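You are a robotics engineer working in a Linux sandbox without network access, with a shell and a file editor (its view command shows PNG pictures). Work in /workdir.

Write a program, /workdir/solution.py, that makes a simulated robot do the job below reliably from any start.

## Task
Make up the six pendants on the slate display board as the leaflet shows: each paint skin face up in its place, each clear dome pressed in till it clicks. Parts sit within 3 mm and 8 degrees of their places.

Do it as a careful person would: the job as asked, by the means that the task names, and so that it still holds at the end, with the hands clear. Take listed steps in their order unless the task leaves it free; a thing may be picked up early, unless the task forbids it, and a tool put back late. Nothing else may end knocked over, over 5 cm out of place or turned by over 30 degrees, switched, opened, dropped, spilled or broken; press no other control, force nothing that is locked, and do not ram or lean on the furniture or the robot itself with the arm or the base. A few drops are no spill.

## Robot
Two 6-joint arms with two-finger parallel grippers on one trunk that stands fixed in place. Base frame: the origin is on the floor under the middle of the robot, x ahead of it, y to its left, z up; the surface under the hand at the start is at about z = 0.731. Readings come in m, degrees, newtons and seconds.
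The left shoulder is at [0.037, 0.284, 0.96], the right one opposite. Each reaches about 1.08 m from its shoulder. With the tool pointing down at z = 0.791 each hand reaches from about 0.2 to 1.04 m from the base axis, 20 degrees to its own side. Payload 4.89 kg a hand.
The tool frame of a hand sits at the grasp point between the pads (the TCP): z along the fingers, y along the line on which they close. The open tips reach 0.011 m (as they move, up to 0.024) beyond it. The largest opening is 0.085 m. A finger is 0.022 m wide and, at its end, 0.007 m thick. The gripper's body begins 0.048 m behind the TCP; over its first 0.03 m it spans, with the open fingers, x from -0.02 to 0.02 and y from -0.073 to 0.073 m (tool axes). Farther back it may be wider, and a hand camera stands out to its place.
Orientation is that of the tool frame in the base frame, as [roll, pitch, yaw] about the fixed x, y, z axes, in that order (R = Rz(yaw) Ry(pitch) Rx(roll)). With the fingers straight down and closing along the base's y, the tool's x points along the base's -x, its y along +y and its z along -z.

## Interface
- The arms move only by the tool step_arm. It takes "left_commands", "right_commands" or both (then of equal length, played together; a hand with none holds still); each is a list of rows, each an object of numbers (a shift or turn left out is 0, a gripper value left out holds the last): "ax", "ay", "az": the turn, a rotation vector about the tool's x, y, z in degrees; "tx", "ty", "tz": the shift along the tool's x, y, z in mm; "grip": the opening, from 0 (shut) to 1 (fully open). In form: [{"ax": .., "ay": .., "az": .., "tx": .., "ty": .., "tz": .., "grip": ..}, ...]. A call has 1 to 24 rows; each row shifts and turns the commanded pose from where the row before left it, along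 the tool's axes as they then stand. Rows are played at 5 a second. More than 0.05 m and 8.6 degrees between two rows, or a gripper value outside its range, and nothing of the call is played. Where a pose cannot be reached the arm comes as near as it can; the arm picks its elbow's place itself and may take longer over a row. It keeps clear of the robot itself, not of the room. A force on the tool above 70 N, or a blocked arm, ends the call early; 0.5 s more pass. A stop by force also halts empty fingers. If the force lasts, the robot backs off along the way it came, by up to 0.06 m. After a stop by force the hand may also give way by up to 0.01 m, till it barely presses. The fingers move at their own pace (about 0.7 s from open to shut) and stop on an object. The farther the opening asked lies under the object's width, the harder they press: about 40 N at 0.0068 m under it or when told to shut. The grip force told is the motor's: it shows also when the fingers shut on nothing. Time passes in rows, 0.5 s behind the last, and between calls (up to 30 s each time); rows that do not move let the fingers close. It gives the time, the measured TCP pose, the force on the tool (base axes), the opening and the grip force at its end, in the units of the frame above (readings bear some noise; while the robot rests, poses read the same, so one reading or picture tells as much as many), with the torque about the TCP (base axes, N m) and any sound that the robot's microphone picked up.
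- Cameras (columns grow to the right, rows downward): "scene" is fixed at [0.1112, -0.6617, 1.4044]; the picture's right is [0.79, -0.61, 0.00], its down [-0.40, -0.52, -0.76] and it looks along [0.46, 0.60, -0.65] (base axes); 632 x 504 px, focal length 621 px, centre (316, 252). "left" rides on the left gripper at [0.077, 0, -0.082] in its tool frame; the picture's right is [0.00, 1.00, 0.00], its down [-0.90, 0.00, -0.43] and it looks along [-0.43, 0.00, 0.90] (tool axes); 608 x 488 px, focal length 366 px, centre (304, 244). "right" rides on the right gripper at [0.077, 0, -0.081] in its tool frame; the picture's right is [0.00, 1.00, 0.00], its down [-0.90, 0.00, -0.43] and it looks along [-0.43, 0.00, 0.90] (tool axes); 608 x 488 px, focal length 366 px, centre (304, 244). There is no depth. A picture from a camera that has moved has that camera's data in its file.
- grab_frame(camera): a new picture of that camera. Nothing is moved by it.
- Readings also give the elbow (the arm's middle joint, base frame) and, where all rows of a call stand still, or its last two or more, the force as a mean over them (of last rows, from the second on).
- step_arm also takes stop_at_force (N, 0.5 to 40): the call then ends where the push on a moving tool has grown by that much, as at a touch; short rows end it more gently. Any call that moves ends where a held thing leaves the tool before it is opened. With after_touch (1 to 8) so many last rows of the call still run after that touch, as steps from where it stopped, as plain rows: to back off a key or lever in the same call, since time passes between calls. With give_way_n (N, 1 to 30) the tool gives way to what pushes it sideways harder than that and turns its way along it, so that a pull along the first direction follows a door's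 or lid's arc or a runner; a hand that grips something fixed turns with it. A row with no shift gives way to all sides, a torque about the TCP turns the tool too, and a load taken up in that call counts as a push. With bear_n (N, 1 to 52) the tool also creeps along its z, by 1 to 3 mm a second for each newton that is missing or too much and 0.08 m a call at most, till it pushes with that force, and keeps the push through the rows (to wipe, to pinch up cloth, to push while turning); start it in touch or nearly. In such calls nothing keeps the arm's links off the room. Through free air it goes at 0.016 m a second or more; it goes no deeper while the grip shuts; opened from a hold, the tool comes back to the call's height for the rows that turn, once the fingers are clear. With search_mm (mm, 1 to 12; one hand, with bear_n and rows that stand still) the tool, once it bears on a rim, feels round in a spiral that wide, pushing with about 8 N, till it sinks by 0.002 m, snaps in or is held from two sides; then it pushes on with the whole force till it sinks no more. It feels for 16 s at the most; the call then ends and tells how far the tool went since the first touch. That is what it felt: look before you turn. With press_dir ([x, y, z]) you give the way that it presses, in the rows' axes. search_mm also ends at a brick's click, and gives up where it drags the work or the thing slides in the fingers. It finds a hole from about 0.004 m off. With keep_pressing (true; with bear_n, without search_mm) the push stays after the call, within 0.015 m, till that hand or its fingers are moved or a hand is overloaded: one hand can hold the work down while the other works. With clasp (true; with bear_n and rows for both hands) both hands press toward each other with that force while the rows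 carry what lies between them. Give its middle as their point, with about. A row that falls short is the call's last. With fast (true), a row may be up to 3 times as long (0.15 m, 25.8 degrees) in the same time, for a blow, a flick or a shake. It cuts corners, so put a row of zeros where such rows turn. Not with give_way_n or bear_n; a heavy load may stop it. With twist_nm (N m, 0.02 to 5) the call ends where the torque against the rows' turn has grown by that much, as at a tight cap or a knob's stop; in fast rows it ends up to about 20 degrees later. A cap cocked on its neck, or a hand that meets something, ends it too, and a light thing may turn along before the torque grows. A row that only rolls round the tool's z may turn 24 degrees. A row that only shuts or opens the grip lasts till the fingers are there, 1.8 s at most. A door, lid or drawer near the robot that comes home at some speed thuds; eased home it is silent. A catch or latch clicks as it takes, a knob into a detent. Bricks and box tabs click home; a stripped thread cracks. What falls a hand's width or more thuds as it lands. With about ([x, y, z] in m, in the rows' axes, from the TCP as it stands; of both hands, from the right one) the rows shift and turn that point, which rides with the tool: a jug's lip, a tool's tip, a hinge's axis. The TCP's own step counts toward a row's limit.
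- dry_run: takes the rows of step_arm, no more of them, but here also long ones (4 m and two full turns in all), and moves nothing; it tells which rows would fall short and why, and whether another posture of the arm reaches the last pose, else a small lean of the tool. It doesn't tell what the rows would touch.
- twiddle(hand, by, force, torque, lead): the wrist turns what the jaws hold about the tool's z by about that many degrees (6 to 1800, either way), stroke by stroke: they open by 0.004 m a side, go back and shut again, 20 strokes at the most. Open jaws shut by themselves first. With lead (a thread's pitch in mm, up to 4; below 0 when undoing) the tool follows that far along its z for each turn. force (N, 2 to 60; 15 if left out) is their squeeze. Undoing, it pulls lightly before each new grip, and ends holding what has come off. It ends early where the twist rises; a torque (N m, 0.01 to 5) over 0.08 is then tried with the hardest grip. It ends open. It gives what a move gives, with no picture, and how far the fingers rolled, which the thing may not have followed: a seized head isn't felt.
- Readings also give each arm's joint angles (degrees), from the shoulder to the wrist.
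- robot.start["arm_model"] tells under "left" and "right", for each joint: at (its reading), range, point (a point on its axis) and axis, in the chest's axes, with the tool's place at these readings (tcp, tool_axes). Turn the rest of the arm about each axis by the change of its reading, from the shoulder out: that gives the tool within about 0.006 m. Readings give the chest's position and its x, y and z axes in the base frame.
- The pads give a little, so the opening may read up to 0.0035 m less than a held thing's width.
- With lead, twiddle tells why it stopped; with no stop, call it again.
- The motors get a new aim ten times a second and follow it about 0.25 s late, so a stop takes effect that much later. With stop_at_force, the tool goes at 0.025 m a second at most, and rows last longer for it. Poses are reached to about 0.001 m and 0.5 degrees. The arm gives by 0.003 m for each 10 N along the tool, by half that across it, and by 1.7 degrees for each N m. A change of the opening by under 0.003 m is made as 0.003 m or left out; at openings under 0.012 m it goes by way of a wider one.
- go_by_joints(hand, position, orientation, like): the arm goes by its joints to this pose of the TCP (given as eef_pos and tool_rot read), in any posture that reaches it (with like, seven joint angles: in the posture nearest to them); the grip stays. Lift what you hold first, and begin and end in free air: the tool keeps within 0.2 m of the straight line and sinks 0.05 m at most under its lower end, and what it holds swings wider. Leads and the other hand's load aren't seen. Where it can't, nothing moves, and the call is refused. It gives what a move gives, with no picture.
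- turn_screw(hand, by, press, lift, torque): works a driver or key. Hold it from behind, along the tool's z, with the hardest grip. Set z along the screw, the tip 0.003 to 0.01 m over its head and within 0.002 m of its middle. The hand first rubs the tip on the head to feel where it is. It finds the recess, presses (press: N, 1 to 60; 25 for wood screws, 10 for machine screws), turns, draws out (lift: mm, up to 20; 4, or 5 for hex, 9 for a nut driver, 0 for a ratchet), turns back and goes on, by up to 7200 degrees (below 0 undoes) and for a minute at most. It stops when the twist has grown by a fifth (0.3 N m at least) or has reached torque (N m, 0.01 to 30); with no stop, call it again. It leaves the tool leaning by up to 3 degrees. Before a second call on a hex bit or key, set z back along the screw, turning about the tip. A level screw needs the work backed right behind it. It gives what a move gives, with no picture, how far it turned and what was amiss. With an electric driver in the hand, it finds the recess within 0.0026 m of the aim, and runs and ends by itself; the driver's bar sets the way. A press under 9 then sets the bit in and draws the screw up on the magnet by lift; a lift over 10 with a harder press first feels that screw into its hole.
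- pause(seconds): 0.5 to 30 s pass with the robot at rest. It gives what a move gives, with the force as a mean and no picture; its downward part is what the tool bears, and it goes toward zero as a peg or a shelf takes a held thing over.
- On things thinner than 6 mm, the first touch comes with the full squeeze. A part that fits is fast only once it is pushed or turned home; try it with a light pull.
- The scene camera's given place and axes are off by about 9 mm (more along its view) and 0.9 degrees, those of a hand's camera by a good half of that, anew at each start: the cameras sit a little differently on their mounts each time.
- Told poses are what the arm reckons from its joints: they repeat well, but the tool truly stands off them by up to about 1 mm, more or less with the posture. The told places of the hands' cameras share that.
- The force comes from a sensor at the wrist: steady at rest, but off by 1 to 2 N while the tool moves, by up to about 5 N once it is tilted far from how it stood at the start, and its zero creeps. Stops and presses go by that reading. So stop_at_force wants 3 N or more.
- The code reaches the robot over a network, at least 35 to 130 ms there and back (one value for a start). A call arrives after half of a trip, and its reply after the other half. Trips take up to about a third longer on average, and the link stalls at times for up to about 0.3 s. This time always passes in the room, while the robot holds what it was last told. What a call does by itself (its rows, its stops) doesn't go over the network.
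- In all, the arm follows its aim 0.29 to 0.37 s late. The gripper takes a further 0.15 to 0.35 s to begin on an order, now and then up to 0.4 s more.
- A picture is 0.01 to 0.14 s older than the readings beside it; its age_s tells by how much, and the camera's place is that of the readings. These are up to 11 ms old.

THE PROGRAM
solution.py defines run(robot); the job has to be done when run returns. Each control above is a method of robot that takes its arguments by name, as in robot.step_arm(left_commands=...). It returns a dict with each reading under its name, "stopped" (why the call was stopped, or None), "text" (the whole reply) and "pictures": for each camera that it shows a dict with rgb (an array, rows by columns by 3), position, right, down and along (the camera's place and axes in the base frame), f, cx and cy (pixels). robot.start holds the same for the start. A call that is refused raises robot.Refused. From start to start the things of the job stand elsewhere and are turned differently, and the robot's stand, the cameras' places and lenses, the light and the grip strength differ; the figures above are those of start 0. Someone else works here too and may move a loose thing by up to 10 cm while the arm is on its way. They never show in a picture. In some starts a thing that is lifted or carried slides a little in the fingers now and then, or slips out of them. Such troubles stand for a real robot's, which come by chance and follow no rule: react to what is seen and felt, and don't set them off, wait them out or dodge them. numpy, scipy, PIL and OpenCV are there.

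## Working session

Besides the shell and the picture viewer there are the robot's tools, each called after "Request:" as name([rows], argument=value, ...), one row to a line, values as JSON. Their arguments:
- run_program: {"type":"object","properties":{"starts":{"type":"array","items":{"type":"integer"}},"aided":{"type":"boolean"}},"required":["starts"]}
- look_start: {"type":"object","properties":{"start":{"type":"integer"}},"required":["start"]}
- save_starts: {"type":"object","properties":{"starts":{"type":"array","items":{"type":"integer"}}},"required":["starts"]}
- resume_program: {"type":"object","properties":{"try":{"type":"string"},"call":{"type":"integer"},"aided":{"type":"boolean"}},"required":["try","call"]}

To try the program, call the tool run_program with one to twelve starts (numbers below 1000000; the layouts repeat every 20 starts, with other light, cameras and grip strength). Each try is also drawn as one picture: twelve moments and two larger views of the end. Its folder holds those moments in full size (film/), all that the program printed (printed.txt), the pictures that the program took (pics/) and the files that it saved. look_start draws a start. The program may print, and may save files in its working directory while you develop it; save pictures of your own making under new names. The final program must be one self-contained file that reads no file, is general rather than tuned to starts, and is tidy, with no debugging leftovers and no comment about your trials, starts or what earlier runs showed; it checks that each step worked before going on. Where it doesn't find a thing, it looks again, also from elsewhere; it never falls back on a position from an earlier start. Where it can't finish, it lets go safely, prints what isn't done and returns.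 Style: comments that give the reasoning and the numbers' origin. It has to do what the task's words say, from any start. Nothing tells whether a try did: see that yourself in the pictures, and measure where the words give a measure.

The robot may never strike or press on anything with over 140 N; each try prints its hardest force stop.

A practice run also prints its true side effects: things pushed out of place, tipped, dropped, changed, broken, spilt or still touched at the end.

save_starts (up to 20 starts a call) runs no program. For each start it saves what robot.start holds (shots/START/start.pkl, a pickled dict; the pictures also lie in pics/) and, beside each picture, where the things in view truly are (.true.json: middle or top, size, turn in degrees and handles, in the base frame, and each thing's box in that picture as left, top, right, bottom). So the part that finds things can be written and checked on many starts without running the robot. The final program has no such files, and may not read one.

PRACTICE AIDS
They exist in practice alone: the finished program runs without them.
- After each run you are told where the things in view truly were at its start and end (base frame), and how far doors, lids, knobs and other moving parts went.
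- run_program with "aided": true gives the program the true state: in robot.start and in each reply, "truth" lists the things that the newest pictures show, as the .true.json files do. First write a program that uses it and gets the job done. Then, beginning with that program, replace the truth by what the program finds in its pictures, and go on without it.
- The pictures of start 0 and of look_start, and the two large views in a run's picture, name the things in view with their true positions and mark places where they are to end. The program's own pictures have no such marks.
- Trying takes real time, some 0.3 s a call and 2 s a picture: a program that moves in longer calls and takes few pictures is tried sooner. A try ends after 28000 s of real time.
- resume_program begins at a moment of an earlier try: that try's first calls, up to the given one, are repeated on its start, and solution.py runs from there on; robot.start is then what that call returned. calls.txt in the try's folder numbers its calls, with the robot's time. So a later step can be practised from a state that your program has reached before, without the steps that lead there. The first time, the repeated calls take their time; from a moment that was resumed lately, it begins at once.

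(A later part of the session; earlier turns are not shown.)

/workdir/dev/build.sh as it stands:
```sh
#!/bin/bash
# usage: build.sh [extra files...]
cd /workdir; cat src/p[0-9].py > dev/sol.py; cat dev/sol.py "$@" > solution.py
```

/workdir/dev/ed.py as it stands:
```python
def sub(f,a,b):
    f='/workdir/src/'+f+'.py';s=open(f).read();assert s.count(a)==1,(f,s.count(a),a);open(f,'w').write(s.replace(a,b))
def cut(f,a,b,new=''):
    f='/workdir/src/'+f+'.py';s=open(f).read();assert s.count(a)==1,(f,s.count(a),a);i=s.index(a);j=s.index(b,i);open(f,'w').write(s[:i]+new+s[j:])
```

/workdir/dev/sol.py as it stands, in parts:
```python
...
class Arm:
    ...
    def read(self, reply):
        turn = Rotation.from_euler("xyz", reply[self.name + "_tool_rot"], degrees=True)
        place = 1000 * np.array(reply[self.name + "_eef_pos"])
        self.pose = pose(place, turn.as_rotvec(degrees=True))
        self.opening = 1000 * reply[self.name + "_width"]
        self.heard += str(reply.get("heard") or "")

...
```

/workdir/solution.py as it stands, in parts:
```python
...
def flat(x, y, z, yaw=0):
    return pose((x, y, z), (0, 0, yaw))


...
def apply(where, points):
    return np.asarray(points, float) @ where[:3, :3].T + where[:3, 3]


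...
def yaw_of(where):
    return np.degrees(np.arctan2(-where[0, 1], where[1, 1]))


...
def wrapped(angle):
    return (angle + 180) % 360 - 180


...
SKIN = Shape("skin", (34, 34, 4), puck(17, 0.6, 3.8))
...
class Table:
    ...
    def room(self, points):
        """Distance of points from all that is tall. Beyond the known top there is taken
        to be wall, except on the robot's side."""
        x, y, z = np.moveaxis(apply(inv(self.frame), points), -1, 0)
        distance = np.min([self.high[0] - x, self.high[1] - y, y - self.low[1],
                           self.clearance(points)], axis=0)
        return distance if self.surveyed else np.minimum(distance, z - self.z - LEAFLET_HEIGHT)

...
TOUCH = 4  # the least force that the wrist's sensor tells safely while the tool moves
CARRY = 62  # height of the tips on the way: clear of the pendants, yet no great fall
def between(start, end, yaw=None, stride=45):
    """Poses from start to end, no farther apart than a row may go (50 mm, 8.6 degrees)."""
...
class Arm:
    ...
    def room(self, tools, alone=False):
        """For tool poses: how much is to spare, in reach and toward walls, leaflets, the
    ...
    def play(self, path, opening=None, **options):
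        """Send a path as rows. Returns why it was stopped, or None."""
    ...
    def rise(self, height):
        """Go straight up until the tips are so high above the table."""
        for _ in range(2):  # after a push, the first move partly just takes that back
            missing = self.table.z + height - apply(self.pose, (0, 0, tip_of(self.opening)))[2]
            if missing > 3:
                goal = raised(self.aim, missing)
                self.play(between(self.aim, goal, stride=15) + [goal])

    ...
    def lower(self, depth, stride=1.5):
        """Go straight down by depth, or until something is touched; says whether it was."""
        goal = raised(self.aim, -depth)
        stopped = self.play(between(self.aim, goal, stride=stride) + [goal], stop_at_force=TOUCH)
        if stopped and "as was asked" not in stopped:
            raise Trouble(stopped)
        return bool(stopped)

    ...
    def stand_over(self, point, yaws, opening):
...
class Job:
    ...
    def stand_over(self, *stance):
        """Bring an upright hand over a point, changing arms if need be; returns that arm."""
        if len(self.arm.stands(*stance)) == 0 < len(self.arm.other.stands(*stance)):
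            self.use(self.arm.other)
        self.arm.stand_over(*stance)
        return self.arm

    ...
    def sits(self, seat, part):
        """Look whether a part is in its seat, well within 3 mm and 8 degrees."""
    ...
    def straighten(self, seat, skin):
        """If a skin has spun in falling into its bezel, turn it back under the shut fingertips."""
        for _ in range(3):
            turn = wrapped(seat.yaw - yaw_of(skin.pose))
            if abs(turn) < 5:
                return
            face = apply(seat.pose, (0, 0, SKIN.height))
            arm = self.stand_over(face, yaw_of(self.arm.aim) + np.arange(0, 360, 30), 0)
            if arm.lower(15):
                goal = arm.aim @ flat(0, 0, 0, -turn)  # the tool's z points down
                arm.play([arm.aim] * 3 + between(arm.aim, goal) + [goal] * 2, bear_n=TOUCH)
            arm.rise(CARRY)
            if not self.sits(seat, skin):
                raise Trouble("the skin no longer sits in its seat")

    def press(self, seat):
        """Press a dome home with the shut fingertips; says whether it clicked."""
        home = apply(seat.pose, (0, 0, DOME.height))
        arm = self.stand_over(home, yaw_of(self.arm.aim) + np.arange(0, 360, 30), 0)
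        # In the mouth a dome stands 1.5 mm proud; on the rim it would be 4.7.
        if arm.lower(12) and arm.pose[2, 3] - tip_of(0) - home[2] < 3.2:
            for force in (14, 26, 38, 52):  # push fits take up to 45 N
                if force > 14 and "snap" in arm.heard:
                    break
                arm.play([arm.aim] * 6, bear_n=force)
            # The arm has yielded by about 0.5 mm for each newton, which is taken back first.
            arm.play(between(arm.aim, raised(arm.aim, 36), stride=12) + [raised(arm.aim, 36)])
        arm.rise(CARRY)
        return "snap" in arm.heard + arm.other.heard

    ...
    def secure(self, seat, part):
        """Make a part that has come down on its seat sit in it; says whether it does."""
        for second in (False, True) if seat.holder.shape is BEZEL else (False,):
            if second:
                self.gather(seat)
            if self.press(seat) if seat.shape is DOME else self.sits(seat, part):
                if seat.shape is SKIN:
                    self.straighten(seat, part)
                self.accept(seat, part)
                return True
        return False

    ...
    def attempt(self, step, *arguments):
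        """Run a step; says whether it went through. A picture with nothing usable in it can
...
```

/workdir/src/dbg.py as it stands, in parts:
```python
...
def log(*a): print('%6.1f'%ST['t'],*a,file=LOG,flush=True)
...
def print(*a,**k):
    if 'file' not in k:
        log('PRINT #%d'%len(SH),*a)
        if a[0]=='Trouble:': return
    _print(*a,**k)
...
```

```bash
cd /workdir/dev; cat > e108.py <<'E'
from ed import *
cut('p5','''        for _ in range(3):
            turn = wrapped(seat.yaw''','''
    def press(''','''        for _ in range(4):
            turn = wrapped(yaw_of(skin.pose) - seat.yaw)
            if abs(turn) < 5:
                return
            face = apply(seat.pose, (0, 0, SKIN.height))
            arm = self.stand_over(face, yaw_of(self.arm.aim) + np.arange(0, 360, 30), 0)
            if arm.lower(15):
                path = between(arm.aim, arm.aim @ flat(0, 0, 0, turn))  # the tool's z points down
                free = np.minimum.accumulate(arm.room(path)) > 0
                path = [arm.aim] * 3 + path[:free.sum()]
                arm.play(path + path[-1:] * 2, bear_n=2 * TOUCH)
            arm.rise(CARRY)
            if not self.sits(seat, skin):
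                return

''')
sub('p5','''                if seat.shape is SKIN:
                    self.straighten(seat, part)
''','''                if seat.shape is SKIN and not self.attempt(self.straighten, seat, part):
                    self.arm.rise(CARRY)
''')
sub('p5','''                return


    def press(''','''                return

    def press(''')
E
python e108.py; ./build.sh; python lint.py; ./build.sh src/dbg.py src/x_spin.py; sed -i '/^_next=/,$d' ../src/x_spin.py; ./build.sh src/dbg.py src/x_spin.py; tail -4 ../solution.py
```

```text
undefined set() unused set()

_choices=Seat.choices
SPIN=dict(red=12,yellow=-12,green=25,blue=-60,purple=8,pink=150)
Seat.choices=lambda s:[c@flat(0,0,0,SPIN.get(s.colour,0)) for c in _choices(s)]
```

Request:
run_program(starts=[267], aided=true)

```text
start 267: the program ran to its end; ended at 1557 s after 864 calls; force stops 0; side effects: none; picture: runs/034_start267/film.png
truly, at the start (base frame, m): slate display board middle [0.593, 0.204, 0.737], turned -81.0 degrees; display strip middle [0.399, 0.221, 0.735], turned 91.0 degrees; display strip middle [0.455, 0.594, 0.735], turned -83.0 degrees; pendant bezel middle [0.653, 0.399, 0.734], turned -35.0 degrees; red paint skin disc middle [0.687, 0.031, 0.749], turned -92.0 degrees; pendant bezel middle [0.704, 0.541, 0.734], turned 174.0 degrees; yellow paint skin disc middle [0.683, -0.093, 0.749], turned -92.0 degrees; pendant bezel middle [0.552, 0.406, 0.734], turned -139.0 degrees; green paint skin disc middle [0.625, 0.033, 0.749], turned -92.0 degrees; pendant bezel middle [0.331, 0.377, 0.734], turned 36.0 degrees; blue paint skin disc middle [0.621, -0.091, 0.749], turned -92.0 degrees; pendant bezel middle [0.397, 0.461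, 0.734], turned 135.0 degrees; purple paint skin disc middle [0.623, -0.029, 0.749], turned -92.0 degrees; pendant bezel middle [0.474, 0.391, 0.734], turned -91.0 degrees; pink paint skin disc middle [0.685, -0.031, 0.749], turned -92.0 degrees; clear dome middle [0.47, -0.183, 0.735], turned -119.0 degrees
truly, at the end (base frame, m): slate display board middle [0.593, 0.204, 0.737], turned -81.0 degrees; display strip middle [0.634, 0.21, 0.748], turned -81.0 degrees; display strip middle [0.554, 0.199, 0.748], turned -81.0 degrees; pendant bezel middle [0.626, 0.268, 0.757], turned -81.0 degrees; red paint skin disc middle [0.621, 0.266, 0.756], turned -81.0 degrees; pendant bezel middle [0.564, 0.142, 0.757], turned -81.0 degrees; yellow paint skin disc middle [0.63, 0.21, 0.756], turned -80.0 degrees; pendant bezel middle [0.635, 0.211, 0.757], turned -81.0 degrees; green paint skin disc middle [0.639, 0.153, 0.756], turned -80.0 degrees; pendant bezel middle [0.546, 0.255, 0.757], turned -81.0 degrees; blue paint skin disc middle [0.542, 0.255, 0.756], turned -81.0 degrees; pendant bezel middle [0.556, 0.199, 0.757], turned -82.0 degrees; purple paint skin disc middle [0.551, 0.199, 0.756], turned -80.0 degrees; pendant bezel middle [0.645, 0.153, 0.757], turned -81.0 degrees; pink paint skin disc middle [0.56, 0.142, 0.756], turned -80.0 degrees; clear dome middle [0.542, 0.255, 0.766], turned -111.0 degrees
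All six pendants are made up.
```

```bash
cd /workdir/dev; awk '/=== red skin/{p=1} p' ../runs/034_start267/log.txt | grep "sits\|PRINT" | cut -c1-110; cp ../src/*.py ../bak/src_029/; grep -h "touch True" -A3 ../runs/034_start267/log.txt | tail -12 | cut -c1-150; cat ../runs/034_start267/printed.txt | tail -3; grep -ho "heard[^,]*" ../runs/031*/calls.txt | sort | uniq -c; grep -h " read " ../runs/031*/log.txt | awk '{print $3,$4,$5,$6,$7,$8}' | sed 's/F\[.*//' | sort | uniq -c
```

```text
 827.3 sits True #116 [ 0.52  0.09  0.5   0.    0.   16.41] 0.00 TRUE d(-0.2 -0.6) foot754 y-65 t0
 849.0 sits True #118 [ 0.55  0.22  0.5   0.    0.   -0.59] 0.00 TRUE d(0.2 -0.9) foot754 y-82 t0
 891.1 sits True #125 [  0.06  -0.12   0.5    0.     0.   -15.59] 0.00 TRUE d(0.1 -1.1) foot754 y-97 t0
 909.1 sits True #127 [-0.04 -0.28  0.5   0.    0.    0.4 ] 0.00 TRUE d(0.1 -0.9) foot754 y-81 t0
 947.0 sits True #134 [ 0.53  0.33  0.5   0.    0.   23.41] 0.00 TRUE d(-0.7 -0.5) foot754 y-57 t0
 968.3 sits True #136 [0.45 0.05 0.5  0.   0.   2.41] 0.00 TRUE d(-0.5 -1.1) foot754 y-79 t0
1014.8 sits True #143 [  0.33  -0.74   0.5    0.     0.   -60.58] 0.00 TRUE d(-0.7 -0.5) foot754 y-141 t0
1034.0 sits True #145 [-0.38  0.2   0.5   0.    0.    0.41] 0.00 TRUE d(0.3 -0.5) foot754 y-81 t0
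1070.1 sits True #152 [-0.34  0.17  0.5   0.    0.   11.41] 0.00 TRUE d(-0.5 -1.0) foot754 y-70 t0
1087.7 sits True #154 [-0.21 -0.4   0.5   0.    0.    1.41] 0.00 TRUE d(-0.1 -0.1) foot754 y-79 t0
1129.9 sits True #161 [ -0.16  -0.44   0.5    0.     0.   150.41] 0.00 TRUE d(-0.2 -0.9) foot754 y70 t0
1151.3 sits True #163 [-0.3   0.05  0.5   0.    0.    1.41] 0.00 TRUE d(-0.5 -0.5) foot754 y-80 t0
1557.1 PRINT #201 All six pendants are made up.
1435.5 find === dome of the purple pendant try 1 #189 (658.4 -193.7 727.2 y0.0 t0.3)
--
1477.6 lower touch True tips 35.9 foot 32.6
1488.3 lower touch True tips 47.2
1490.3 read snap None F[-2.0, 0.7, 14.7]
1492.0 press True
1492.0 find === dome of the pink pendant try 1 #194 (853.0 -99.7 727.8 y0.0 t0.2)
--
1547.5 lower touch True tips 45.9
1551.4 read snap None F[-5.9, -5.4, 26.2]
1553.1 press True
1557.1 locate_holder #199 (591.4 204.7 727.4 y-81.5 t0.4) 0.87 TRUE d(-1.6 0.7) foot728 y-81 t0
All six pendants are made up.
      1 None stopped in row 10 (right
      1 None stopped in row 15 (left
      1 None stopped in row 16 (left
      1 None stopped in row 24 (left
      1 None stopped in row 3 (left
      1 None stopped in row 4 (left
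      2 None stopped in row 5 (left
      1 None stopped in row 5 (right
      1 None stopped in row 6 (left
     72 snap None 
```

```bash
cd /workdir/dev; ./build.sh src/dbg.py; cat > chk.py <<'E'
# summary of logs: clicks, troubles, last line
import glob,sys,collections,re
for d in sorted(glob.glob('/workdir/runs/%s*'%sys.argv[1])):
    L=open(d+'/log.txt').read()
    T=collections.Counter(re.findall(r'Trouble: (?:the )?(.{0,32})',L))
    print(d[-12:],'snaps',L.count('read snap'),'gather',L.count('GATHERED'),'laid',L.count('LAID'),'drag',L.count('DRAGGED'),dict(T))
E
```

```text
(no output)
```

Request:
run_program(starts=[285,286,288,289,291,292,294,296,300,301,303,318], aided=true)

```text
start 285: the program ran to its end; ended at 1205 s after 691 calls; force stops 0; side effects: none; picture: runs/035_start285/film.png
truly, at the start (base frame, m): slate display board middle [0.567, -0.031, 0.754], turned -123.0 degrees; display strip middle [0.394, 0.009, 0.752], turned -99.0 degrees; display strip middle [0.679, 0.208, 0.752], turned 92.0 degrees; red paint skin disc middle [0.591, -0.223, 0.766], turned -99.0 degrees; yellow paint skin disc middle [0.571, -0.345, 0.766], turned -99.0 degrees; green paint skin disc middle [0.529, -0.213, 0.766], turned -99.0 degrees; blue paint skin disc middle [0.51, -0.335, 0.766], turned -99.0 degrees; pendant bezel middle [0.427, 0.313, 0.75], turned -126.0 degrees; purple paint skin disc middle [0.52, -0.274, 0.766], turned -99.0 degrees; pink paint skin disc middle [0.581, -0.284, 0.766], turned -99.0 degrees; clear dome middle [0.739, -0.341, 0.752], turned 104.0 degrees; clear dome middle [0.436, -0.444, 0.752], turned -64.0 degrees; pendant leaflet middle [0.827, -0.006, 0.877], turned -103.0 degrees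; poured clock disc middle [0.42, -0.714, 0.776], turned -99.0 degrees; dial rest middle [0.42, -0.714, 0.759], turned -99.0 degrees; skin rest middle [0.55, -0.279, 0.754], turned -99.0 degrees
truly, at the end (base frame, m): slate display board middle [0.568, -0.031, 0.754], turned -123.0 degrees; display strip middle [0.602, -0.053, 0.765], turned -123.0 degrees; display strip middle [0.535, -0.009, 0.765], turned -123.0 degrees; pendant bezel middle [0.536, -0.01, 0.773], turned -124.0 degrees; red paint skin disc middle [0.63, -0.002, 0.773], turned -123.0 degrees; pendant bezel middle [0.634, -0.004, 0.773], turned -124.0 degrees; yellow paint skin disc middle [0.599, -0.051, 0.773], turned -120.0 degrees; pendant bezel middle [0.603, -0.053, 0.773], turned -123.0 degrees; green paint skin disc middle [0.567, -0.1, 0.773], turned -127.0 degrees; pendant bezel middle [0.504, -0.059, 0.773], turned -123.0 degrees; blue paint skin disc middle [0.562, 0.042, 0.773], turned -121.0 degrees; pendant bezel middle [0.566, 0.039, 0.773], turned -123.0 degrees; purple paint skin disc middle [0.532, -0.007, 0.773], turned -124.0 degrees; pendant bezel middle [0.571, -0.102, 0.773], turned -123.0 degrees; pink paint skin disc middle [0.5, -0.055, 0.773], turned -129.0 degrees; clear dome middle [0.599, -0.05, 0.782], turned 81.0 degrees
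All six pendants are made up.

start 286: the program ran to its end; ended at 82 s after 36 calls; force stops 0; side effects: none; picture: runs/035_start286/film.png
truly, at the start (base frame, m): slate display board middle [0.801, 0.242, 0.736], turned -104.0 degrees; display strip middle [0.596, 0.213, 0.734], turned -103.0 degrees; display strip middle [0.879, 0.576, 0.734], turned 27.0 degrees; pendant bezel middle [0.673, 0.485, 0.732], turned 51.0 degrees; red paint skin disc middle [0.864, 0.009, 0.748], turned -87.0 degrees; pendant bezel middle [0.552, 0.508, 0.732], turned -56.0 degrees; yellow paint skin disc middle [0.87, -0.115, 0.748], turned -87.0 degrees; pendant bezel middle [0.624, 0.404, 0.732], turned 176.0 degrees; green paint skin disc middle [0.802, 0.006, 0.748], turned -87.0 degrees; pendant bezel middle [0.528, 0.402, 0.732], turned -2.0 degrees; blue paint skin disc middle [0.808, -0.118, 0.748], turned -87.0 degrees; pendant bezel middle [0.63, 0.619, 0.732], turned 57.0 degrees; purple paint skin disc middle [0.805, -0.056, 0.748], turned -87.0 degrees; pendant bezel middle [0.827, 0.433, 0.732], turned 84.0 degrees; pink paint skin disc middle [0.867, -0.053, 0.748], turned -87.0 degrees; clear dome middle [0.723, 0.033, 0.739], turned 56.0 degrees
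truly, at the end (base frame, m): slate display board middle [0.801, 0.242, 0.736], turned -104.0 degrees; display strip middle [0.596, 0.213, 0.734], turned -103.0 degrees; display strip middle [0.879, 0.576, 0.734], turned 27.0 degrees; pendant bezel middle [0.673, 0.485, 0.732], turned 51.0 degrees; red paint skin disc middle [0.864, 0.009, 0.748], turned -87.0 degrees; pendant bezel middle [0.552, 0.508, 0.732], turned -56.0 degrees; yellow paint skin disc middle [0.87, -0.115, 0.748], turned -87.0 degrees; pendant bezel middle [0.624, 0.404, 0.732], turned 176.0 degrees; green paint skin disc middle [0.802, 0.006, 0.748], turned -87.0 degrees; pendant bezel middle [0.528, 0.402, 0.732], turned -2.0 degrees; blue paint skin disc middle [0.808, -0.118, 0.748], turned -87.0 degrees; pendant bezel middle [0.63, 0.619, 0.732], turned 57.0 degrees; purple paint skin disc middle [0.805, -0.056, 0.748], turned -87.0 degrees; pendant bezel middle [0.827, 0.433, 0.732], turned 84.0 degrees; pink paint skin disc middle [0.867, -0.053, 0.748], turned -87.0 degrees; clear dome middle [0.723, 0.033, 0.739], turned 56.0 degrees
Not done: upper strip, lower strip, bezel of the red pendant, bezel of the yellow pendant, bezel of the green pendant, bezel of the blue pendant, bezel of the purple pendant, bezel of the pink pendant, red skin, yellow skin, green skin, blue skin, purple skin, pink skin, dome of the red pendant, dome of the yellow pendant, dome of the green pendant, dome of the blue pendant, dome of the purple pendant, dome of the pink pendant

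start 288: the program ran to its end; ended at 1843 s after 885 calls; force stops 0; side effects: none; picture: runs/035_start288/film.png
truly, at the start (base frame, m): slate display board middle [0.574, 0.138, 0.734], turned -89.0 degrees; display strip middle [0.42, 0.202, 0.732], turned -86.0 degrees; display strip middle [0.632, 0.377, 0.732], turned 82.0 degrees; pendant bezel middle [0.424, 0.361, 0.731], turned 140.0 degrees; red paint skin disc middle [0.652, -0.061, 0.746], turned -86.0 degrees; pendant bezel middle [0.419, 0.578, 0.731], turned -71.0 degrees; yellow paint skin disc middle [0.662, -0.184, 0.746], turned -86.0 degrees; pendant bezel middle [0.443, 0.485, 0.731], turned 33.0 degrees; green paint skin disc middle [0.59, -0.065, 0.746], turned -86.0 degrees; pendant bezel middle [0.329, 0.342, 0.731], turned 153.0 degrees; blue paint skin disc middle [0.6, -0.189, 0.746], turned -86.0 degrees; pendant bezel middle [0.527, 0.331, 0.731], turned -30.0 degrees; purple paint skin disc middle [0.595, -0.127, 0.746], turned -86.0 degrees; pendant bezel middle [0.317, 0.495, 0.731], turned -66.0 degrees; pink paint skin disc middle [0.657, -0.122, 0.746], turned -86.0 degrees; clear dome middle [0.482, -0.088, 0.739], turned -89.0 degrees
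truly, at the end (base frame, m): slate display board middle [0.574, 0.138, 0.734], turned -89.0 degrees; display strip middle [0.615, 0.137, 0.745], turned -89.0 degrees; display strip middle [0.535, 0.137, 0.745], turned -89.0 degrees; pendant bezel middle [0.617, 0.138, 0.754], turned -89.0 degrees; red paint skin disc middle [0.61, 0.195, 0.753], turned -89.0 degrees; pendant bezel middle [0.536, 0.079, 0.754], turned -88.0 degrees; yellow paint skin disc middle [0.612, 0.138, 0.753], turned -91.0 degrees; pendant bezel middle [0.534, 0.195, 0.754], turned -88.0 degrees; green paint skin disc middle [0.612, 0.08, 0.753], turned -86.0 degrees; pendant bezel middle [0.617, 0.08, 0.754], turned -89.0 degrees; blue paint skin disc middle [0.53, 0.195, 0.753], turned -86.0 degrees; pendant bezel middle [0.615, 0.195, 0.754], turned -88.0 degrees; purple paint skin disc middle [0.532, 0.137, 0.753], turned -87.0 degrees; pendant bezel middle [0.537, 0.137, 0.754], turned -87.0 degrees; pink paint skin disc middle [0.531, 0.079, 0.753], turned -86.0 degrees; clear dome middle [0.612, 0.137, 0.763], turned -88.0 degrees
All six pendants are made up.

start 289: the program ran to its end; ended at 1098 s after 625 calls; force stops 0; side effects: none; picture: runs/035_start289/film.png
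truly, at the start (base frame, m): slate display board middle [0.621, 0.132, 0.751], turned -88.0 degrees; display strip middle [0.373, 0.147, 0.749], turned 99.0 degrees; display strip middle [0.622, 0.425, 0.749], turned -23.0 degrees; pendant bezel middle [0.392, 0.49, 0.748], turned 108.0 degrees; red paint skin disc middle [0.721, -0.03, 0.763], turned -80.0 degrees; pendant bezel middle [0.401, 0.417, 0.748], turned 78.0 degrees; yellow paint skin disc middle [0.742, -0.152, 0.763], turned -80.0 degrees; pendant bezel middle [0.43, 0.343, 0.748], turned 57.0 degrees; green paint skin disc middle [0.66, -0.04, 0.763], turned -80.0 degrees; pendant bezel middle [0.502, 0.557, 0.748], turned -176.0 degrees; blue paint skin disc middle [0.681, -0.162, 0.763], turned -80.0 degrees; pendant bezel middle [0.43, 0.568, 0.748], turned 97.0 degrees; purple paint skin disc middle [0.67, -0.101, 0.763], turned -80.0 degrees; pendant bezel middle [0.517, 0.286, 0.748], turned 9.0 degrees; pink paint skin disc middle [0.732, -0.091, 0.763], turned -80.0 degrees; clear dome middle [0.494, 0.038, 0.749], turned 110.0 degrees
truly, at the end (base frame, m): slate display board middle [0.621, 0.132, 0.751], turned -88.0 degrees; display strip middle [0.662, 0.133, 0.762], turned -88.0 degrees; display strip middle [0.582, 0.131, 0.762], turned -88.0 degrees; pendant bezel middle [0.584, 0.073, 0.771], turned -88.0 degrees; red paint skin disc middle [0.656, 0.191, 0.77], turned -85.0 degrees; pendant bezel middle [0.664, 0.075, 0.771], turned -91.0 degrees; yellow paint skin disc middle [0.657, 0.132, 0.77], turned -89.0 degrees; pendant bezel middle [0.663, 0.133, 0.771], turned -89.0 degrees; green paint skin disc middle [0.659, 0.075, 0.77], turned -89.0 degrees; pendant bezel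 middle [0.583, 0.132, 0.771], turned -88.0 degrees; blue paint skin disc middle [0.575, 0.188, 0.77], turned -90.0 degrees; pendant bezel middle [0.581, 0.189, 0.771], turned -88.0 degrees; purple paint skin disc middle [0.578, 0.131, 0.77], turned -86.0 degrees; pendant bezel middle [0.661, 0.191, 0.771], turned -88.0 degrees; pink paint skin disc middle [0.579, 0.073, 0.77], turned -87.0 degrees; clear dome middle [0.656, 0.191, 0.78], turned 111.0 degrees
All six pendants are made up.

start 291: the program ran to its end; ended at 1607 s after 746 calls; force stops 0; side effects: none; picture: runs/035_start291/film.png
truly, at the start (base frame, m): slate display board middle [0.51, 0.23, 0.751], turned 12.0 degrees; display strip middle [0.319, 0.121, 0.749], turned -102.0 degrees; display strip middle [0.761, 0.462, 0.749], turned -4.0 degrees; pendant bezel middle [0.306, 0.431, 0.748], turned -33.0 degrees; red paint skin disc middle [0.604, -0.051, 0.763], turned -87.0 degrees; pendant bezel middle [0.551, 0.42, 0.748], turned 34.0 degrees; yellow paint skin disc middle [0.611, -0.175, 0.763], turned -87.0 degrees; pendant bezel middle [0.337, 0.305, 0.748], turned 61.0 degrees; green paint skin disc middle [0.543, -0.054, 0.763], turned -87.0 degrees; pendant bezel middle [0.431, 0.468, 0.748], turned 38.0 degrees; blue paint skin disc middle [0.549, -0.178, 0.763], turned -87.0 degrees; pendant bezel middle [0.429, 0.375, 0.748], turned 163.0 degrees; purple paint skin disc middle [0.546, -0.116, 0.763], turned -87.0 degrees; pendant bezel middle [0.346, 0.526, 0.748], turned -146.0 degrees; pink paint skin disc middle [0.608, -0.113, 0.763], turned -87.0 degrees; clear dome middle [0.258, -0.075, 0.75], turned -135.0 degrees
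truly, at the end (base frame, m): slate display board middle [0.51, 0.23, 0.751], turned 12.0 degrees; display strip middle [0.519, 0.192, 0.762], turned -168.0 degrees; display strip middle [0.502, 0.27, 0.762], turned -168.0 degrees; pendant bezel middle [0.503, 0.269, 0.771], turned -171.0 degrees; red paint skin disc middle [0.575, 0.208, 0.77], turned -172.0 degrees; pendant bezel middle [0.575, 0.203, 0.771], turned -169.0 degrees; yellow paint skin disc middle [0.518, 0.196, 0.77], turned -170.0 degrees; pendant bezel middle [0.462, 0.179, 0.771], turned -168.0 degrees; green paint skin disc middle [0.462, 0.185, 0.77], turned -168.0 degrees; pendant bezel middle [0.559, 0.281, 0.771], turned -168.0 degrees; blue paint skin disc middle [0.558, 0.285, 0.77], turned -165.0 degrees; pendant bezel middle [0.519, 0.191, 0.771], turned -169.0 degrees; purple paint skin disc middle [0.503, 0.273, 0.77], turned -169.0 degrees; pendant bezel middle [0.446, 0.258, 0.771], turned -168.0 degrees; pink paint skin disc middle [0.445, 0.262, 0.77], turned -169.0 degrees; clear dome middle [0.558, 0.285, 0.78], turned -123.0 degrees
All six pendants are made up.

start 292: the program ran to its end; ended at 1157 s after 630 calls; force stops 0; side effects: none; picture: runs/035_start292/film.png
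truly, at the start (base frame, m): slate display board middle [0.679, 0.181, 0.75], turned -89.0 degrees; display strip middle [0.494, 0.096, 0.748], turned -43.0 degrees; display strip middle [0.603, 0.54, 0.748], turned -175.0 degrees; pendant bezel middle [0.355, 0.48, 0.747], turned -22.0 degrees; red paint skin disc middle [0.769, 0.026, 0.762], turned -74.0 degrees; pendant bezel middle [0.416, 0.636, 0.747], turned 92.0 degrees; yellow paint skin disc middle [0.802, -0.094, 0.762], turned -74.0 degrees; pendant bezel middle [0.415, 0.391, 0.747], turned 1.0 degrees; green paint skin disc middle [0.709, 0.009, 0.762], turned -74.0 degrees; pendant bezel middle [0.443, 0.569, 0.747], turned -32.0 degrees; blue paint skin disc middle [0.743, -0.111, 0.762], turned -74.0 degrees; pendant bezel middle [0.668, 0.439, 0.747], turned -19.0 degrees; purple paint skin disc middle [0.726, -0.051, 0.762], turned -74.0 degrees; pendant bezel middle [0.485, 0.324, 0.747], turned 42.0 degrees; pink paint skin disc middle [0.786, -0.034, 0.762], turned -74.0 degrees; clear dome middle [0.712, -0.204, 0.748], turned -142.0 degrees
truly, at the end (base frame, m): slate display board middle [0.679, 0.181, 0.75], turned -89.0 degrees; display strip middle [0.72, 0.181, 0.761], turned -89.0 degrees; display strip middle [0.64, 0.181, 0.761], turned -89.0 degrees; pendant bezel middle [0.64, 0.239, 0.77], turned -90.0 degrees; red paint skin disc middle [0.717, 0.239, 0.769], turned -87.0 degrees; pendant bezel middle [0.64, 0.181, 0.77], turned -91.0 degrees; yellow paint skin disc middle [0.717, 0.181, 0.769], turned -90.0 degrees; pendant bezel middle [0.721, 0.123, 0.77], turned -88.0 degrees; green paint skin disc middle [0.716, 0.123, 0.769], turned -92.0 degrees; pendant bezel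 middle [0.642, 0.123, 0.77], turned -89.0 degrees; blue paint skin disc middle [0.634, 0.24, 0.769], turned -91.0 degrees; pendant bezel middle [0.721, 0.239, 0.77], turned -89.0 degrees; purple paint skin disc middle [0.635, 0.181, 0.769], turned -88.0 degrees; pendant bezel middle [0.722, 0.181, 0.77], turned -90.0 degrees; pink paint skin disc middle [0.638, 0.123, 0.769], turned -90.0 degrees; clear dome middle [0.635, 0.239, 0.779], turned -141.0 degrees
All six pendants are made up.

start 294: the program ran to its end; ended at 1457 s after 802 calls; force stops 0; side effects: none; picture: runs/035_start294/film.png
truly, at the start (base frame, m): slate display board middle [0.747, 0.19, 0.745], turned -108.0 degrees; display strip middle [0.582, 0.257, 0.743], turned -96.0 degrees; display strip middle [1.018, 0.445, 0.743], turned 158.0 degrees; pendant bezel middle [0.858, 0.595, 0.742], turned -126.0 degrees; red paint skin disc middle [0.809, -0.009, 0.757], turned -110.0 degrees; pendant bezel middle [0.854, 0.522, 0.742], turned 61.0 degrees; yellow paint skin disc middle [0.766, -0.125, 0.757], turned -110.0 degrees; pendant bezel middle [0.754, 0.385, 0.742], turned -113.0 degrees; green paint skin disc middle [0.751, 0.013, 0.757], turned -110.0 degrees; pendant bezel middle [0.912, 0.371, 0.742], turned -151.0 degrees; blue paint skin disc middle [0.708, -0.104, 0.757], turned -110.0 degrees; pendant bezel middle [0.664, 0.399, 0.742], turned -160.0 degrees; purple paint skin disc middle [0.729, -0.045, 0.757], turned -110.0 degrees; pendant bezel middle [0.748, 0.515, 0.742], turned 99.0 degrees; pink paint skin disc middle [0.787, -0.067, 0.757], turned -110.0 degrees; clear dome middle [0.56, 0.017, 0.75], turned 61.0 degrees
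truly, at the end (base frame, m): slate display board middle [0.747, 0.19, 0.745], turned -108.0 degrees; display strip middle [0.786, 0.177, 0.756], turned -108.0 degrees; display strip middle [0.71, 0.203, 0.756], turned -108.0 degrees; pendant bezel middle [0.692, 0.147, 0.765], turned -109.0 degrees; red paint skin disc middle [0.801, 0.233, 0.764], turned -108.0 degrees; pendant bezel middle [0.711, 0.202, 0.765], turned -109.0 degrees; yellow paint skin disc middle [0.783, 0.177, 0.764], turned -106.0 degrees; pendant bezel middle [0.805, 0.231, 0.765], turned -108.0 degrees; green paint skin disc middle [0.763, 0.122, 0.764], turned -105.0 degrees; pendant bezel middle [0.787, 0.176, 0.765], turned -109.0 degrees; blue paint skin disc middle [0.725, 0.258, 0.764], turned -107.0 degrees; pendant bezel middle [0.768, 0.121, 0.765], turned -108.0 degrees; purple paint skin disc middle [0.706, 0.204, 0.764], turned -107.0 degrees; pendant bezel middle [0.73, 0.257, 0.765], turned -108.0 degrees; pink paint skin disc middle [0.687, 0.148, 0.764], turned -109.0 degrees; clear dome middle [0.783, 0.177, 0.774], turned 74.0 degrees
All six pendants are made up.

start 296: the program ran to its end; ended at 1677 s after 795 calls; force stops 0; side effects: none; picture: runs/035_start296/film.png
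truly, at the start (base frame, m): slate display board middle [0.75, 0.182, 0.738], turned -107.0 degrees; display strip middle [0.605, 0.36, 0.736], turned 53.0 degrees; display strip middle [0.977, 0.483, 0.736], turned 7.0 degrees; pendant bezel middle [0.64, 0.573, 0.735], turned -10.0 degrees; red paint skin disc middle [0.806, -0.036, 0.75], turned -106.0 degrees; pendant bezel middle [0.765, 0.468, 0.735], turned 26.0 degrees; yellow paint skin disc middle [0.772, -0.155, 0.75], turned -106.0 degrees; pendant bezel middle [0.789, 0.55, 0.735], turned -29.0 degrees; green paint skin disc middle [0.746, -0.019, 0.75], turned -106.0 degrees; pendant bezel middle [0.662, 0.655, 0.735], turned -53.0 degrees; blue paint skin disc middle [0.712, -0.139, 0.75], turned -106.0 degrees; pendant bezel middle [0.63, 0.503, 0.735], turned 175.0 degrees; purple paint skin disc middle [0.729, -0.079, 0.75], turned -106.0 degrees; pendant bezel middle [0.838, 0.334, 0.735], turned 152.0 degrees; pink paint skin disc middle [0.789, -0.096, 0.75], turned -106.0 degrees; clear dome middle [0.611, 0.217, 0.737], turned -26.0 degrees
truly, at the end (base frame, m): slate display board middle [0.75, 0.182, 0.738], turned -107.0 degrees; display strip middle [0.789, 0.171, 0.749], turned -107.0 degrees; display strip middle [0.713, 0.193, 0.749], turned -107.0 degrees; pendant bezel middle [0.714, 0.193, 0.758], turned -107.0 degrees; red paint skin disc middle [0.802, 0.227, 0.757], turned -103.0 degrees; pendant bezel middle [0.791, 0.17, 0.758], turned -107.0 degrees; yellow paint skin disc middle [0.786, 0.171, 0.757], turned -105.0 degrees; pendant bezel middle [0.731, 0.248, 0.758], turned -107.0 degrees; green paint skin disc middle [0.769, 0.116, 0.757], turned -111.0 degrees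; pendant bezel middle [0.697, 0.137, 0.758], turned -108.0 degrees; blue paint skin disc middle [0.727, 0.251, 0.757], turned -107.0 degrees; pendant bezel middle [0.774, 0.114, 0.758], turned -107.0 degrees; purple paint skin disc middle [0.709, 0.194, 0.757], turned -103.0 degrees; pendant bezel middle [0.807, 0.225, 0.758], turned -105.0 degrees; pink paint skin disc middle [0.693, 0.138, 0.757], turned -111.0 degrees; clear dome middle [0.802, 0.227, 0.767], turned -11.0 degrees
All six pendants are made up.

start 300: the program ran to its end; ended at 1151 s after 621 calls; force stops 0; side effects: none; picture: runs/035_start300/film.png
truly, at the start (base frame, m): slate display board middle [0.547, 0.093, 0.737], turned 170.0 degrees; display strip middle [0.352, 0.114, 0.735], turned -104.0 degrees; display strip middle [0.578, 0.477, 0.735], turned -60.0 degrees; pendant bezel middle [0.455, 0.362, 0.734], turned 140.0 degrees; red paint skin disc middle [0.626, -0.104, 0.749], turned -90.0 degrees; pendant bezel middle [0.318, 0.487, 0.734], turned -79.0 degrees; yellow paint skin disc middle [0.627, -0.228, 0.749], turned -90.0 degrees; pendant bezel middle [0.353, 0.299, 0.734], turned -165.0 degrees; green paint skin disc middle [0.564, -0.104, 0.749], turned -90.0 degrees; pendant bezel middle [0.559, 0.329, 0.734], turned -169.0 degrees; blue paint skin disc middle [0.565, -0.228, 0.749], turned -90.0 degrees; pendant bezel middle [0.761, 0.391, 0.734], turned -27.0 degrees; purple paint skin disc middle [0.564, -0.166, 0.749], turned -90.0 degrees; pendant bezel middle [0.455, 0.446, 0.734], turned -44.0 degrees; pink paint skin disc middle [0.626, -0.166, 0.749], turned -90.0 degrees; clear dome middle [0.335, -0.175, 0.735], turned 94.0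 degrees
truly, at the end (base frame, m): slate display board middle [0.547, 0.093, 0.737], turned 170.0 degrees; display strip middle [0.555, 0.132, 0.748], turned -10.0 degrees; display strip middle [0.541, 0.054, 0.748], turned -10.0 degrees; pendant bezel middle [0.555, 0.132, 0.757], turned -10.0 degrees; red paint skin disc middle [0.497, 0.138, 0.756], turned -7.0 degrees; pendant bezel middle [0.599, 0.045, 0.757], turned -10.0 degrees; yellow paint skin disc middle [0.555, 0.128, 0.756], turned -9.0 degrees; pendant bezel middle [0.484, 0.065, 0.757], turned -11.0 degrees; green paint skin disc middle [0.611, 0.118, 0.756], turned -6.0 degrees; pendant bezel middle [0.497, 0.143, 0.757], turned -9.0 degrees; blue paint skin disc middle [0.483, 0.061, 0.756], turned -13.0 degrees; pendant bezel middle [0.612, 0.123, 0.757], turned -11.0 degrees; purple paint skin disc middle [0.541, 0.049, 0.756], turned -9.0 degrees; pendant bezel middle [0.541, 0.054, 0.757], turned -10.0 degrees; pink paint skin disc middle [0.597, 0.04, 0.756], turned -11.0 degrees; clear dome middle [0.483, 0.06, 0.766], turned 84.0 degrees
All six pendants are made up.

start 301: the program ran to its end; ended at 1317 s after 738 calls; force stops 0; side effects: none; picture: runs/035_start301/film.png
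truly, at the start (base frame, m): slate display board middle [0.503, 0.082, 0.739], turned 98.0 degrees; display strip middle [0.297, 0.064, 0.737], turned -93.0 degrees; display strip middle [0.531, 0.325, 0.737], turned -87.0 degrees; red paint skin disc middle [0.568, -0.128, 0.751], turned -95.0 degrees; pendant bezel middle [0.443, 0.266, 0.735], turned 76.0 degrees; yellow paint skin disc middle [0.558, -0.251, 0.751], turned -95.0 degrees; pendant bezel middle [0.35, 0.217, 0.735], turned 58.0 degrees; green paint skin disc middle [0.506, -0.123, 0.751], turned -95.0 degrees; pendant bezel middle [0.447, 0.44, 0.735], turned 90.0 degrees; blue paint skin disc middle [0.497, -0.246, 0.751], turned -95.0 degrees; purple paint skin disc middle [0.501, -0.184, 0.751], turned -95.0 degrees; pendant bezel middle [0.66, 0.279, 0.735], turned 14.0 degrees; pink paint skin disc middle [0.563, -0.189, 0.751], turned -95.0 degrees; clear dome middle [0.362, 0.041, 0.737], turned -108.0 degrees; clear dome middle [0.403, -0.367, 0.737], turned 61.0 degrees; clear dome middle [0.332, -0.269, 0.743], turned -117.0 degrees
truly, at the end (base frame, m): slate display board middle [0.503, 0.082, 0.739], turned 98.0 degrees; display strip middle [0.464, 0.076, 0.75], turned -82.0 degrees; display strip middle [0.543, 0.086, 0.75], turned -82.0 degrees; pendant bezel middle [0.457, 0.133, 0.758], turned -83.0 degrees; red paint skin disc middle [0.532, 0.142, 0.758], turned -84.0 degrees; pendant bezel middle [0.537, 0.144, 0.758], turned -82.0 degrees; yellow paint skin disc middle [0.539, 0.085, 0.758], turned -80.0 degrees; pendant bezel middle [0.552, 0.029, 0.758], turned -82.0 degrees; green paint skin disc middle [0.547, 0.027, 0.758], turned -82.0 degrees; pendant bezel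 middle [0.472, 0.02, 0.758], turned -82.0 degrees; blue paint skin disc middle [0.453, 0.133, 0.758], turned -80.0 degrees; pendant bezel middle [0.465, 0.076, 0.758], turned -83.0 degrees; purple paint skin disc middle [0.459, 0.075, 0.758], turned -79.0 degrees; pendant bezel middle [0.544, 0.086, 0.758], turned -82.0 degrees; pink paint skin disc middle [0.468, 0.018, 0.758], turned -80.0 degrees; clear dome middle [0.532, 0.143, 0.767], turned -100.0 degrees
All six pendants are made up.

start 303: the program ran to its end; ended at 1137 s after 636 calls; force stops 0; side effects: none; picture: runs/035_start303/film.png
truly, at the start (base frame, m): slate display board middle [0.665, 0.138, 0.741], turned -82.0 degrees; display strip middle [0.507, 0.168, 0.739], turned -100.0 degrees; display strip middle [0.821, 0.406, 0.739], turned -77.0 degrees; pendant bezel middle [0.533, 0.3, 0.738], turned -87.0 degrees; red paint skin disc middle [0.703, -0.056, 0.753], turned -105.0 degrees; pendant bezel middle [0.663, 0.513, 0.738], turned 160.0 degrees; yellow paint skin disc middle [0.671, -0.176, 0.753], turned -105.0 degrees; pendant bezel middle [0.663, 0.448, 0.738], turned -101.0 degrees; green paint skin disc middle [0.643, -0.04, 0.753], turned -105.0 degrees; pendant bezel middle [0.466, 0.393, 0.738], turned 39.0 degrees; blue paint skin disc middle [0.611, -0.159, 0.753], turned -105.0 degrees; pendant bezel middle [0.678, 0.312, 0.738], turned -140.0 degrees; purple paint skin disc middle [0.627, -0.1, 0.753], turned -105.0 degrees; pendant bezel middle [0.534, 0.558, 0.738], turned 175.0 degrees; pink paint skin disc middle [0.687, -0.116, 0.753], turned -105.0 degrees; clear dome middle [0.447, -0.091, 0.746], turned 63.0 degrees
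truly, at the end (base frame, m): slate display board middle [0.665, 0.138, 0.741], turned -82.0 degrees; display strip middle [0.705, 0.144, 0.752], turned -82.0 degrees; display strip middle [0.626, 0.134, 0.752], turned -82.0 degrees; pendant bezel middle [0.706, 0.144, 0.761], turned -81.0 degrees; red paint skin disc middle [0.694, 0.2, 0.76], turned -85.0 degrees; pendant bezel middle [0.628, 0.134, 0.761], turned -84.0 degrees; yellow paint skin disc middle [0.701, 0.144, 0.76], turned -81.0 degrees; pendant bezel middle [0.713, 0.087, 0.761], turned -84.0 degrees; green paint skin disc middle [0.708, 0.086, 0.76], turned -86.0 degrees; pendant bezel middle [0.619, 0.191, 0.761], turned -83.0 degrees; blue paint skin disc middle [0.614, 0.191, 0.76], turned -83.0 degrees; pendant bezel middle [0.699, 0.202, 0.761], turned -81.0 degrees; purple paint skin disc middle [0.623, 0.133, 0.76], turned -82.0 degrees; pendant bezel middle [0.635, 0.077, 0.761], turned -83.0 degrees; pink paint skin disc middle [0.63, 0.077, 0.76], turned -84.0 degrees; clear dome middle [0.701, 0.144, 0.77], turned 71.0 degrees
All six pendants are made up.

start 318: the program ran to its end; ended at 1319 s after 745 calls; force stops 0; side effects: none; picture: runs/035_start318/film.png
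truly, at the start (base frame, m): slate display board middle [0.73, 0.24, 0.745], turned 134.0 degrees; display strip middle [0.556, 0.194, 0.743], turned -60.0 degrees; display strip middle [0.6, 0.644, 0.743], turned 42.0 degrees; pendant bezel middle [0.501, 0.472, 0.742], turned 130.0 degrees; red paint skin disc middle [0.864, 0.116, 0.757], turned -49.0 degrees; pendant bezel middle [0.448, 0.32, 0.742], turned 16.0 degrees; yellow paint skin disc middle [0.946, 0.022, 0.757], turned -49.0 degrees; pendant bezel middle [0.678, 0.426, 0.742], turned 72.0 degrees; green paint skin disc middle [0.817, 0.075, 0.757], turned -49.0 degrees; pendant bezel middle [0.401, 0.465, 0.742], turned -77.0 degrees; blue paint skin disc middle [0.899, -0.018, 0.757], turned -49.0 degrees; pendant bezel middle [0.538, 0.391, 0.742], turned 133.0 degrees; purple paint skin disc middle [0.858, 0.028, 0.757], turned -49.0 degrees; pendant bezel middle [0.319, 0.492, 0.742], turned -57.0 degrees; pink paint skin disc middle [0.905, 0.069, 0.757], turned -49.0 degrees; clear dome middle [0.685, -0.158, 0.744], turned 66.0 degrees
truly, at the end (base frame, m): slate display board middle [0.73, 0.24, 0.745], turned 134.0 degrees; display strip middle [0.76, 0.268, 0.756], turned -46.0 degrees; display strip middle [0.702, 0.213, 0.756], turned -46.0 degrees; pendant bezel middle [0.663, 0.256, 0.765], turned -47.0 degrees; red paint skin disc middle [0.718, 0.308, 0.764], turned -48.0 degrees; pendant bezel middle [0.801, 0.227, 0.765], turned -49.0 degrees; yellow paint skin disc middle [0.757, 0.266, 0.764], turned -47.0 degrees; pendant bezel middle [0.721, 0.311, 0.765], turned -46.0 degrees; green paint skin disc middle [0.797, 0.224, 0.764], turned -41.0 degrees; pendant bezel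 middle [0.703, 0.214, 0.765], turned -46.0 degrees; blue paint skin disc middle [0.658, 0.253, 0.764], turned -48.0 degrees; pendant bezel middle [0.761, 0.269, 0.765], turned -46.0 degrees; purple paint skin disc middle [0.699, 0.21, 0.764], turned -42.0 degrees; pendant bezel middle [0.743, 0.172, 0.765], turned -46.0 degrees; pink paint skin disc middle [0.74, 0.169, 0.764], turned -49.0 degrees; clear dome middle [0.659, 0.253, 0.774], turned 80.0 degrees
All six pendants are made up.
```

```bash
cd /workdir; ls runs | tail -15; cat runs/035_start286/printed.txt | head -50; cat runs/035_start286/log.txt | head -80
```

```text
033_start267
033_start275
034_start267
035_start285
035_start286
035_start288
035_start289
035_start291
035_start292
035_start294
035_start296
035_start300
035_start301
035_start303
035_start318
Not done: upper strip, lower strip, bezel of the red pendant, bezel of the yellow pendant, bezel of the green pendant, bezel of the blue pendant, bezel of the purple pendant, bezel of the pink pendant, red skin, yellow skin, green skin, blue skin, purple skin, pink skin, dome of the red pendant, dome of the yellow pendant, dome of the green pendant, dome of the blue pendant, dome of the purple pendant, dome of the pink pendant
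  26.8 PRINT #8 Trouble: the board and its leaflet were not found
  81.6 PRINT #16 Trouble: the board and its leaflet were not found
  81.6 PRINT #16 Not done: upper strip, lower strip, bezel of the red pendant, bezel of the yellow pendant, bezel of the green pendant, bezel of the blue pendant, bezel of the purple pendant, bezel of the pink pendant, red skin, yellow skin, green skin, blue skin, purple skin, pink skin, dome of the red pendant, dome of the yellow pendant, dome of the green pendant, dome of the blue pendant, dome of the purple pendant, dome of the pink pendant
  81.6 END real 303 cpu 58 pics 16
```

```bash
cd /workdir; ls runs/035_start286 runs/035_start286/pics; grep -n "def " src/p5.py
```

```text
runs/035_start286:
calls.txt
film
film.png
log.txt
pics
printed.txt
shots.pkl
solution.py

runs/035_start286/pics:
000_left.json
000_left.png
000_right.json
000_right.png
000_scene.json
000_scene.png
003_left.json
003_left.png
006_left.json
006_left.png
008_left.json
008_left.png
011_left.json
011_left.png
014_right.json
014_right.png
017_right.json
017_right.png
019_right.json
019_right.png
022_right.json
022_right.png
026_left.json
026_left.png
028_left.json
028_left.png
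031_left.json
031_left.png
033_left.json
033_left.png
037_right.json
037_right.png
039_right.json
039_right.png
042_right.json
042_right.png
044_right.json
044_right.png
12:def grasp(shape, yaw, lean, along=0, higher=0):
23:    def __init__(self, name, shape, parent, local, colour=None):
29:    def holder(self):
33:    def yaw(self):
37:    def pose(self):
41:    def depth(self):
44:    def choices(self):
50:def plain_ways(part):
62:def turning_ways(part):
86:    def __init__(self, arm, part, places):
114:    def cramp(self, tools):
133:    def __init__(self, robot):
154:    def survey(self):
193:    def map(self, views):
199:    def switch_to(self, arm):
203:    def use(self, arm):
221:    def look(self, point, distance):
227:    def tour(self, centre, radius, distance):
243:    def sweep(self, centre, radius, distance):
247:    def hunt(self, seat):
259:    def find(self, seat):
273:    def direct(self, part, seat):
279:    def plan(self, part, seat):
301:    def stand_over(self, *stance):
308:    def drag(self, part):
316:        def freedom(yaw):
332:    def measure(self, part, yaw=None):
343:    def examine(self, transfer):
355:    def orient(self, skin, view):
370:    def pick(self, transfer):
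403:    def check_hold(self):
418:    def carry(self, place, aside=0):
430:    def lay_down(self, place):
447:    def locate_holder(self, seat, views):
463:    def insert(self, seat, choice):
473:        def probe(shift):
495:    def sits(self, seat, part):
509:    def gather(self, seat):
521:    def straighten(self, seat, skin):
538:    def press(self, seat):
553:    def accept(self, seat, part):
564:    def secure(self, seat, part):
578:    def fill(self, seat):
604:    def empty_hand(self):
621:    def recover(self, seat):
638:    def follow_board(self):
644:    def next_seat(self):
653:    def review(self):
664:    def attempt(self, step, *arguments):
674:    def work(self):
690:def run(robot):
```

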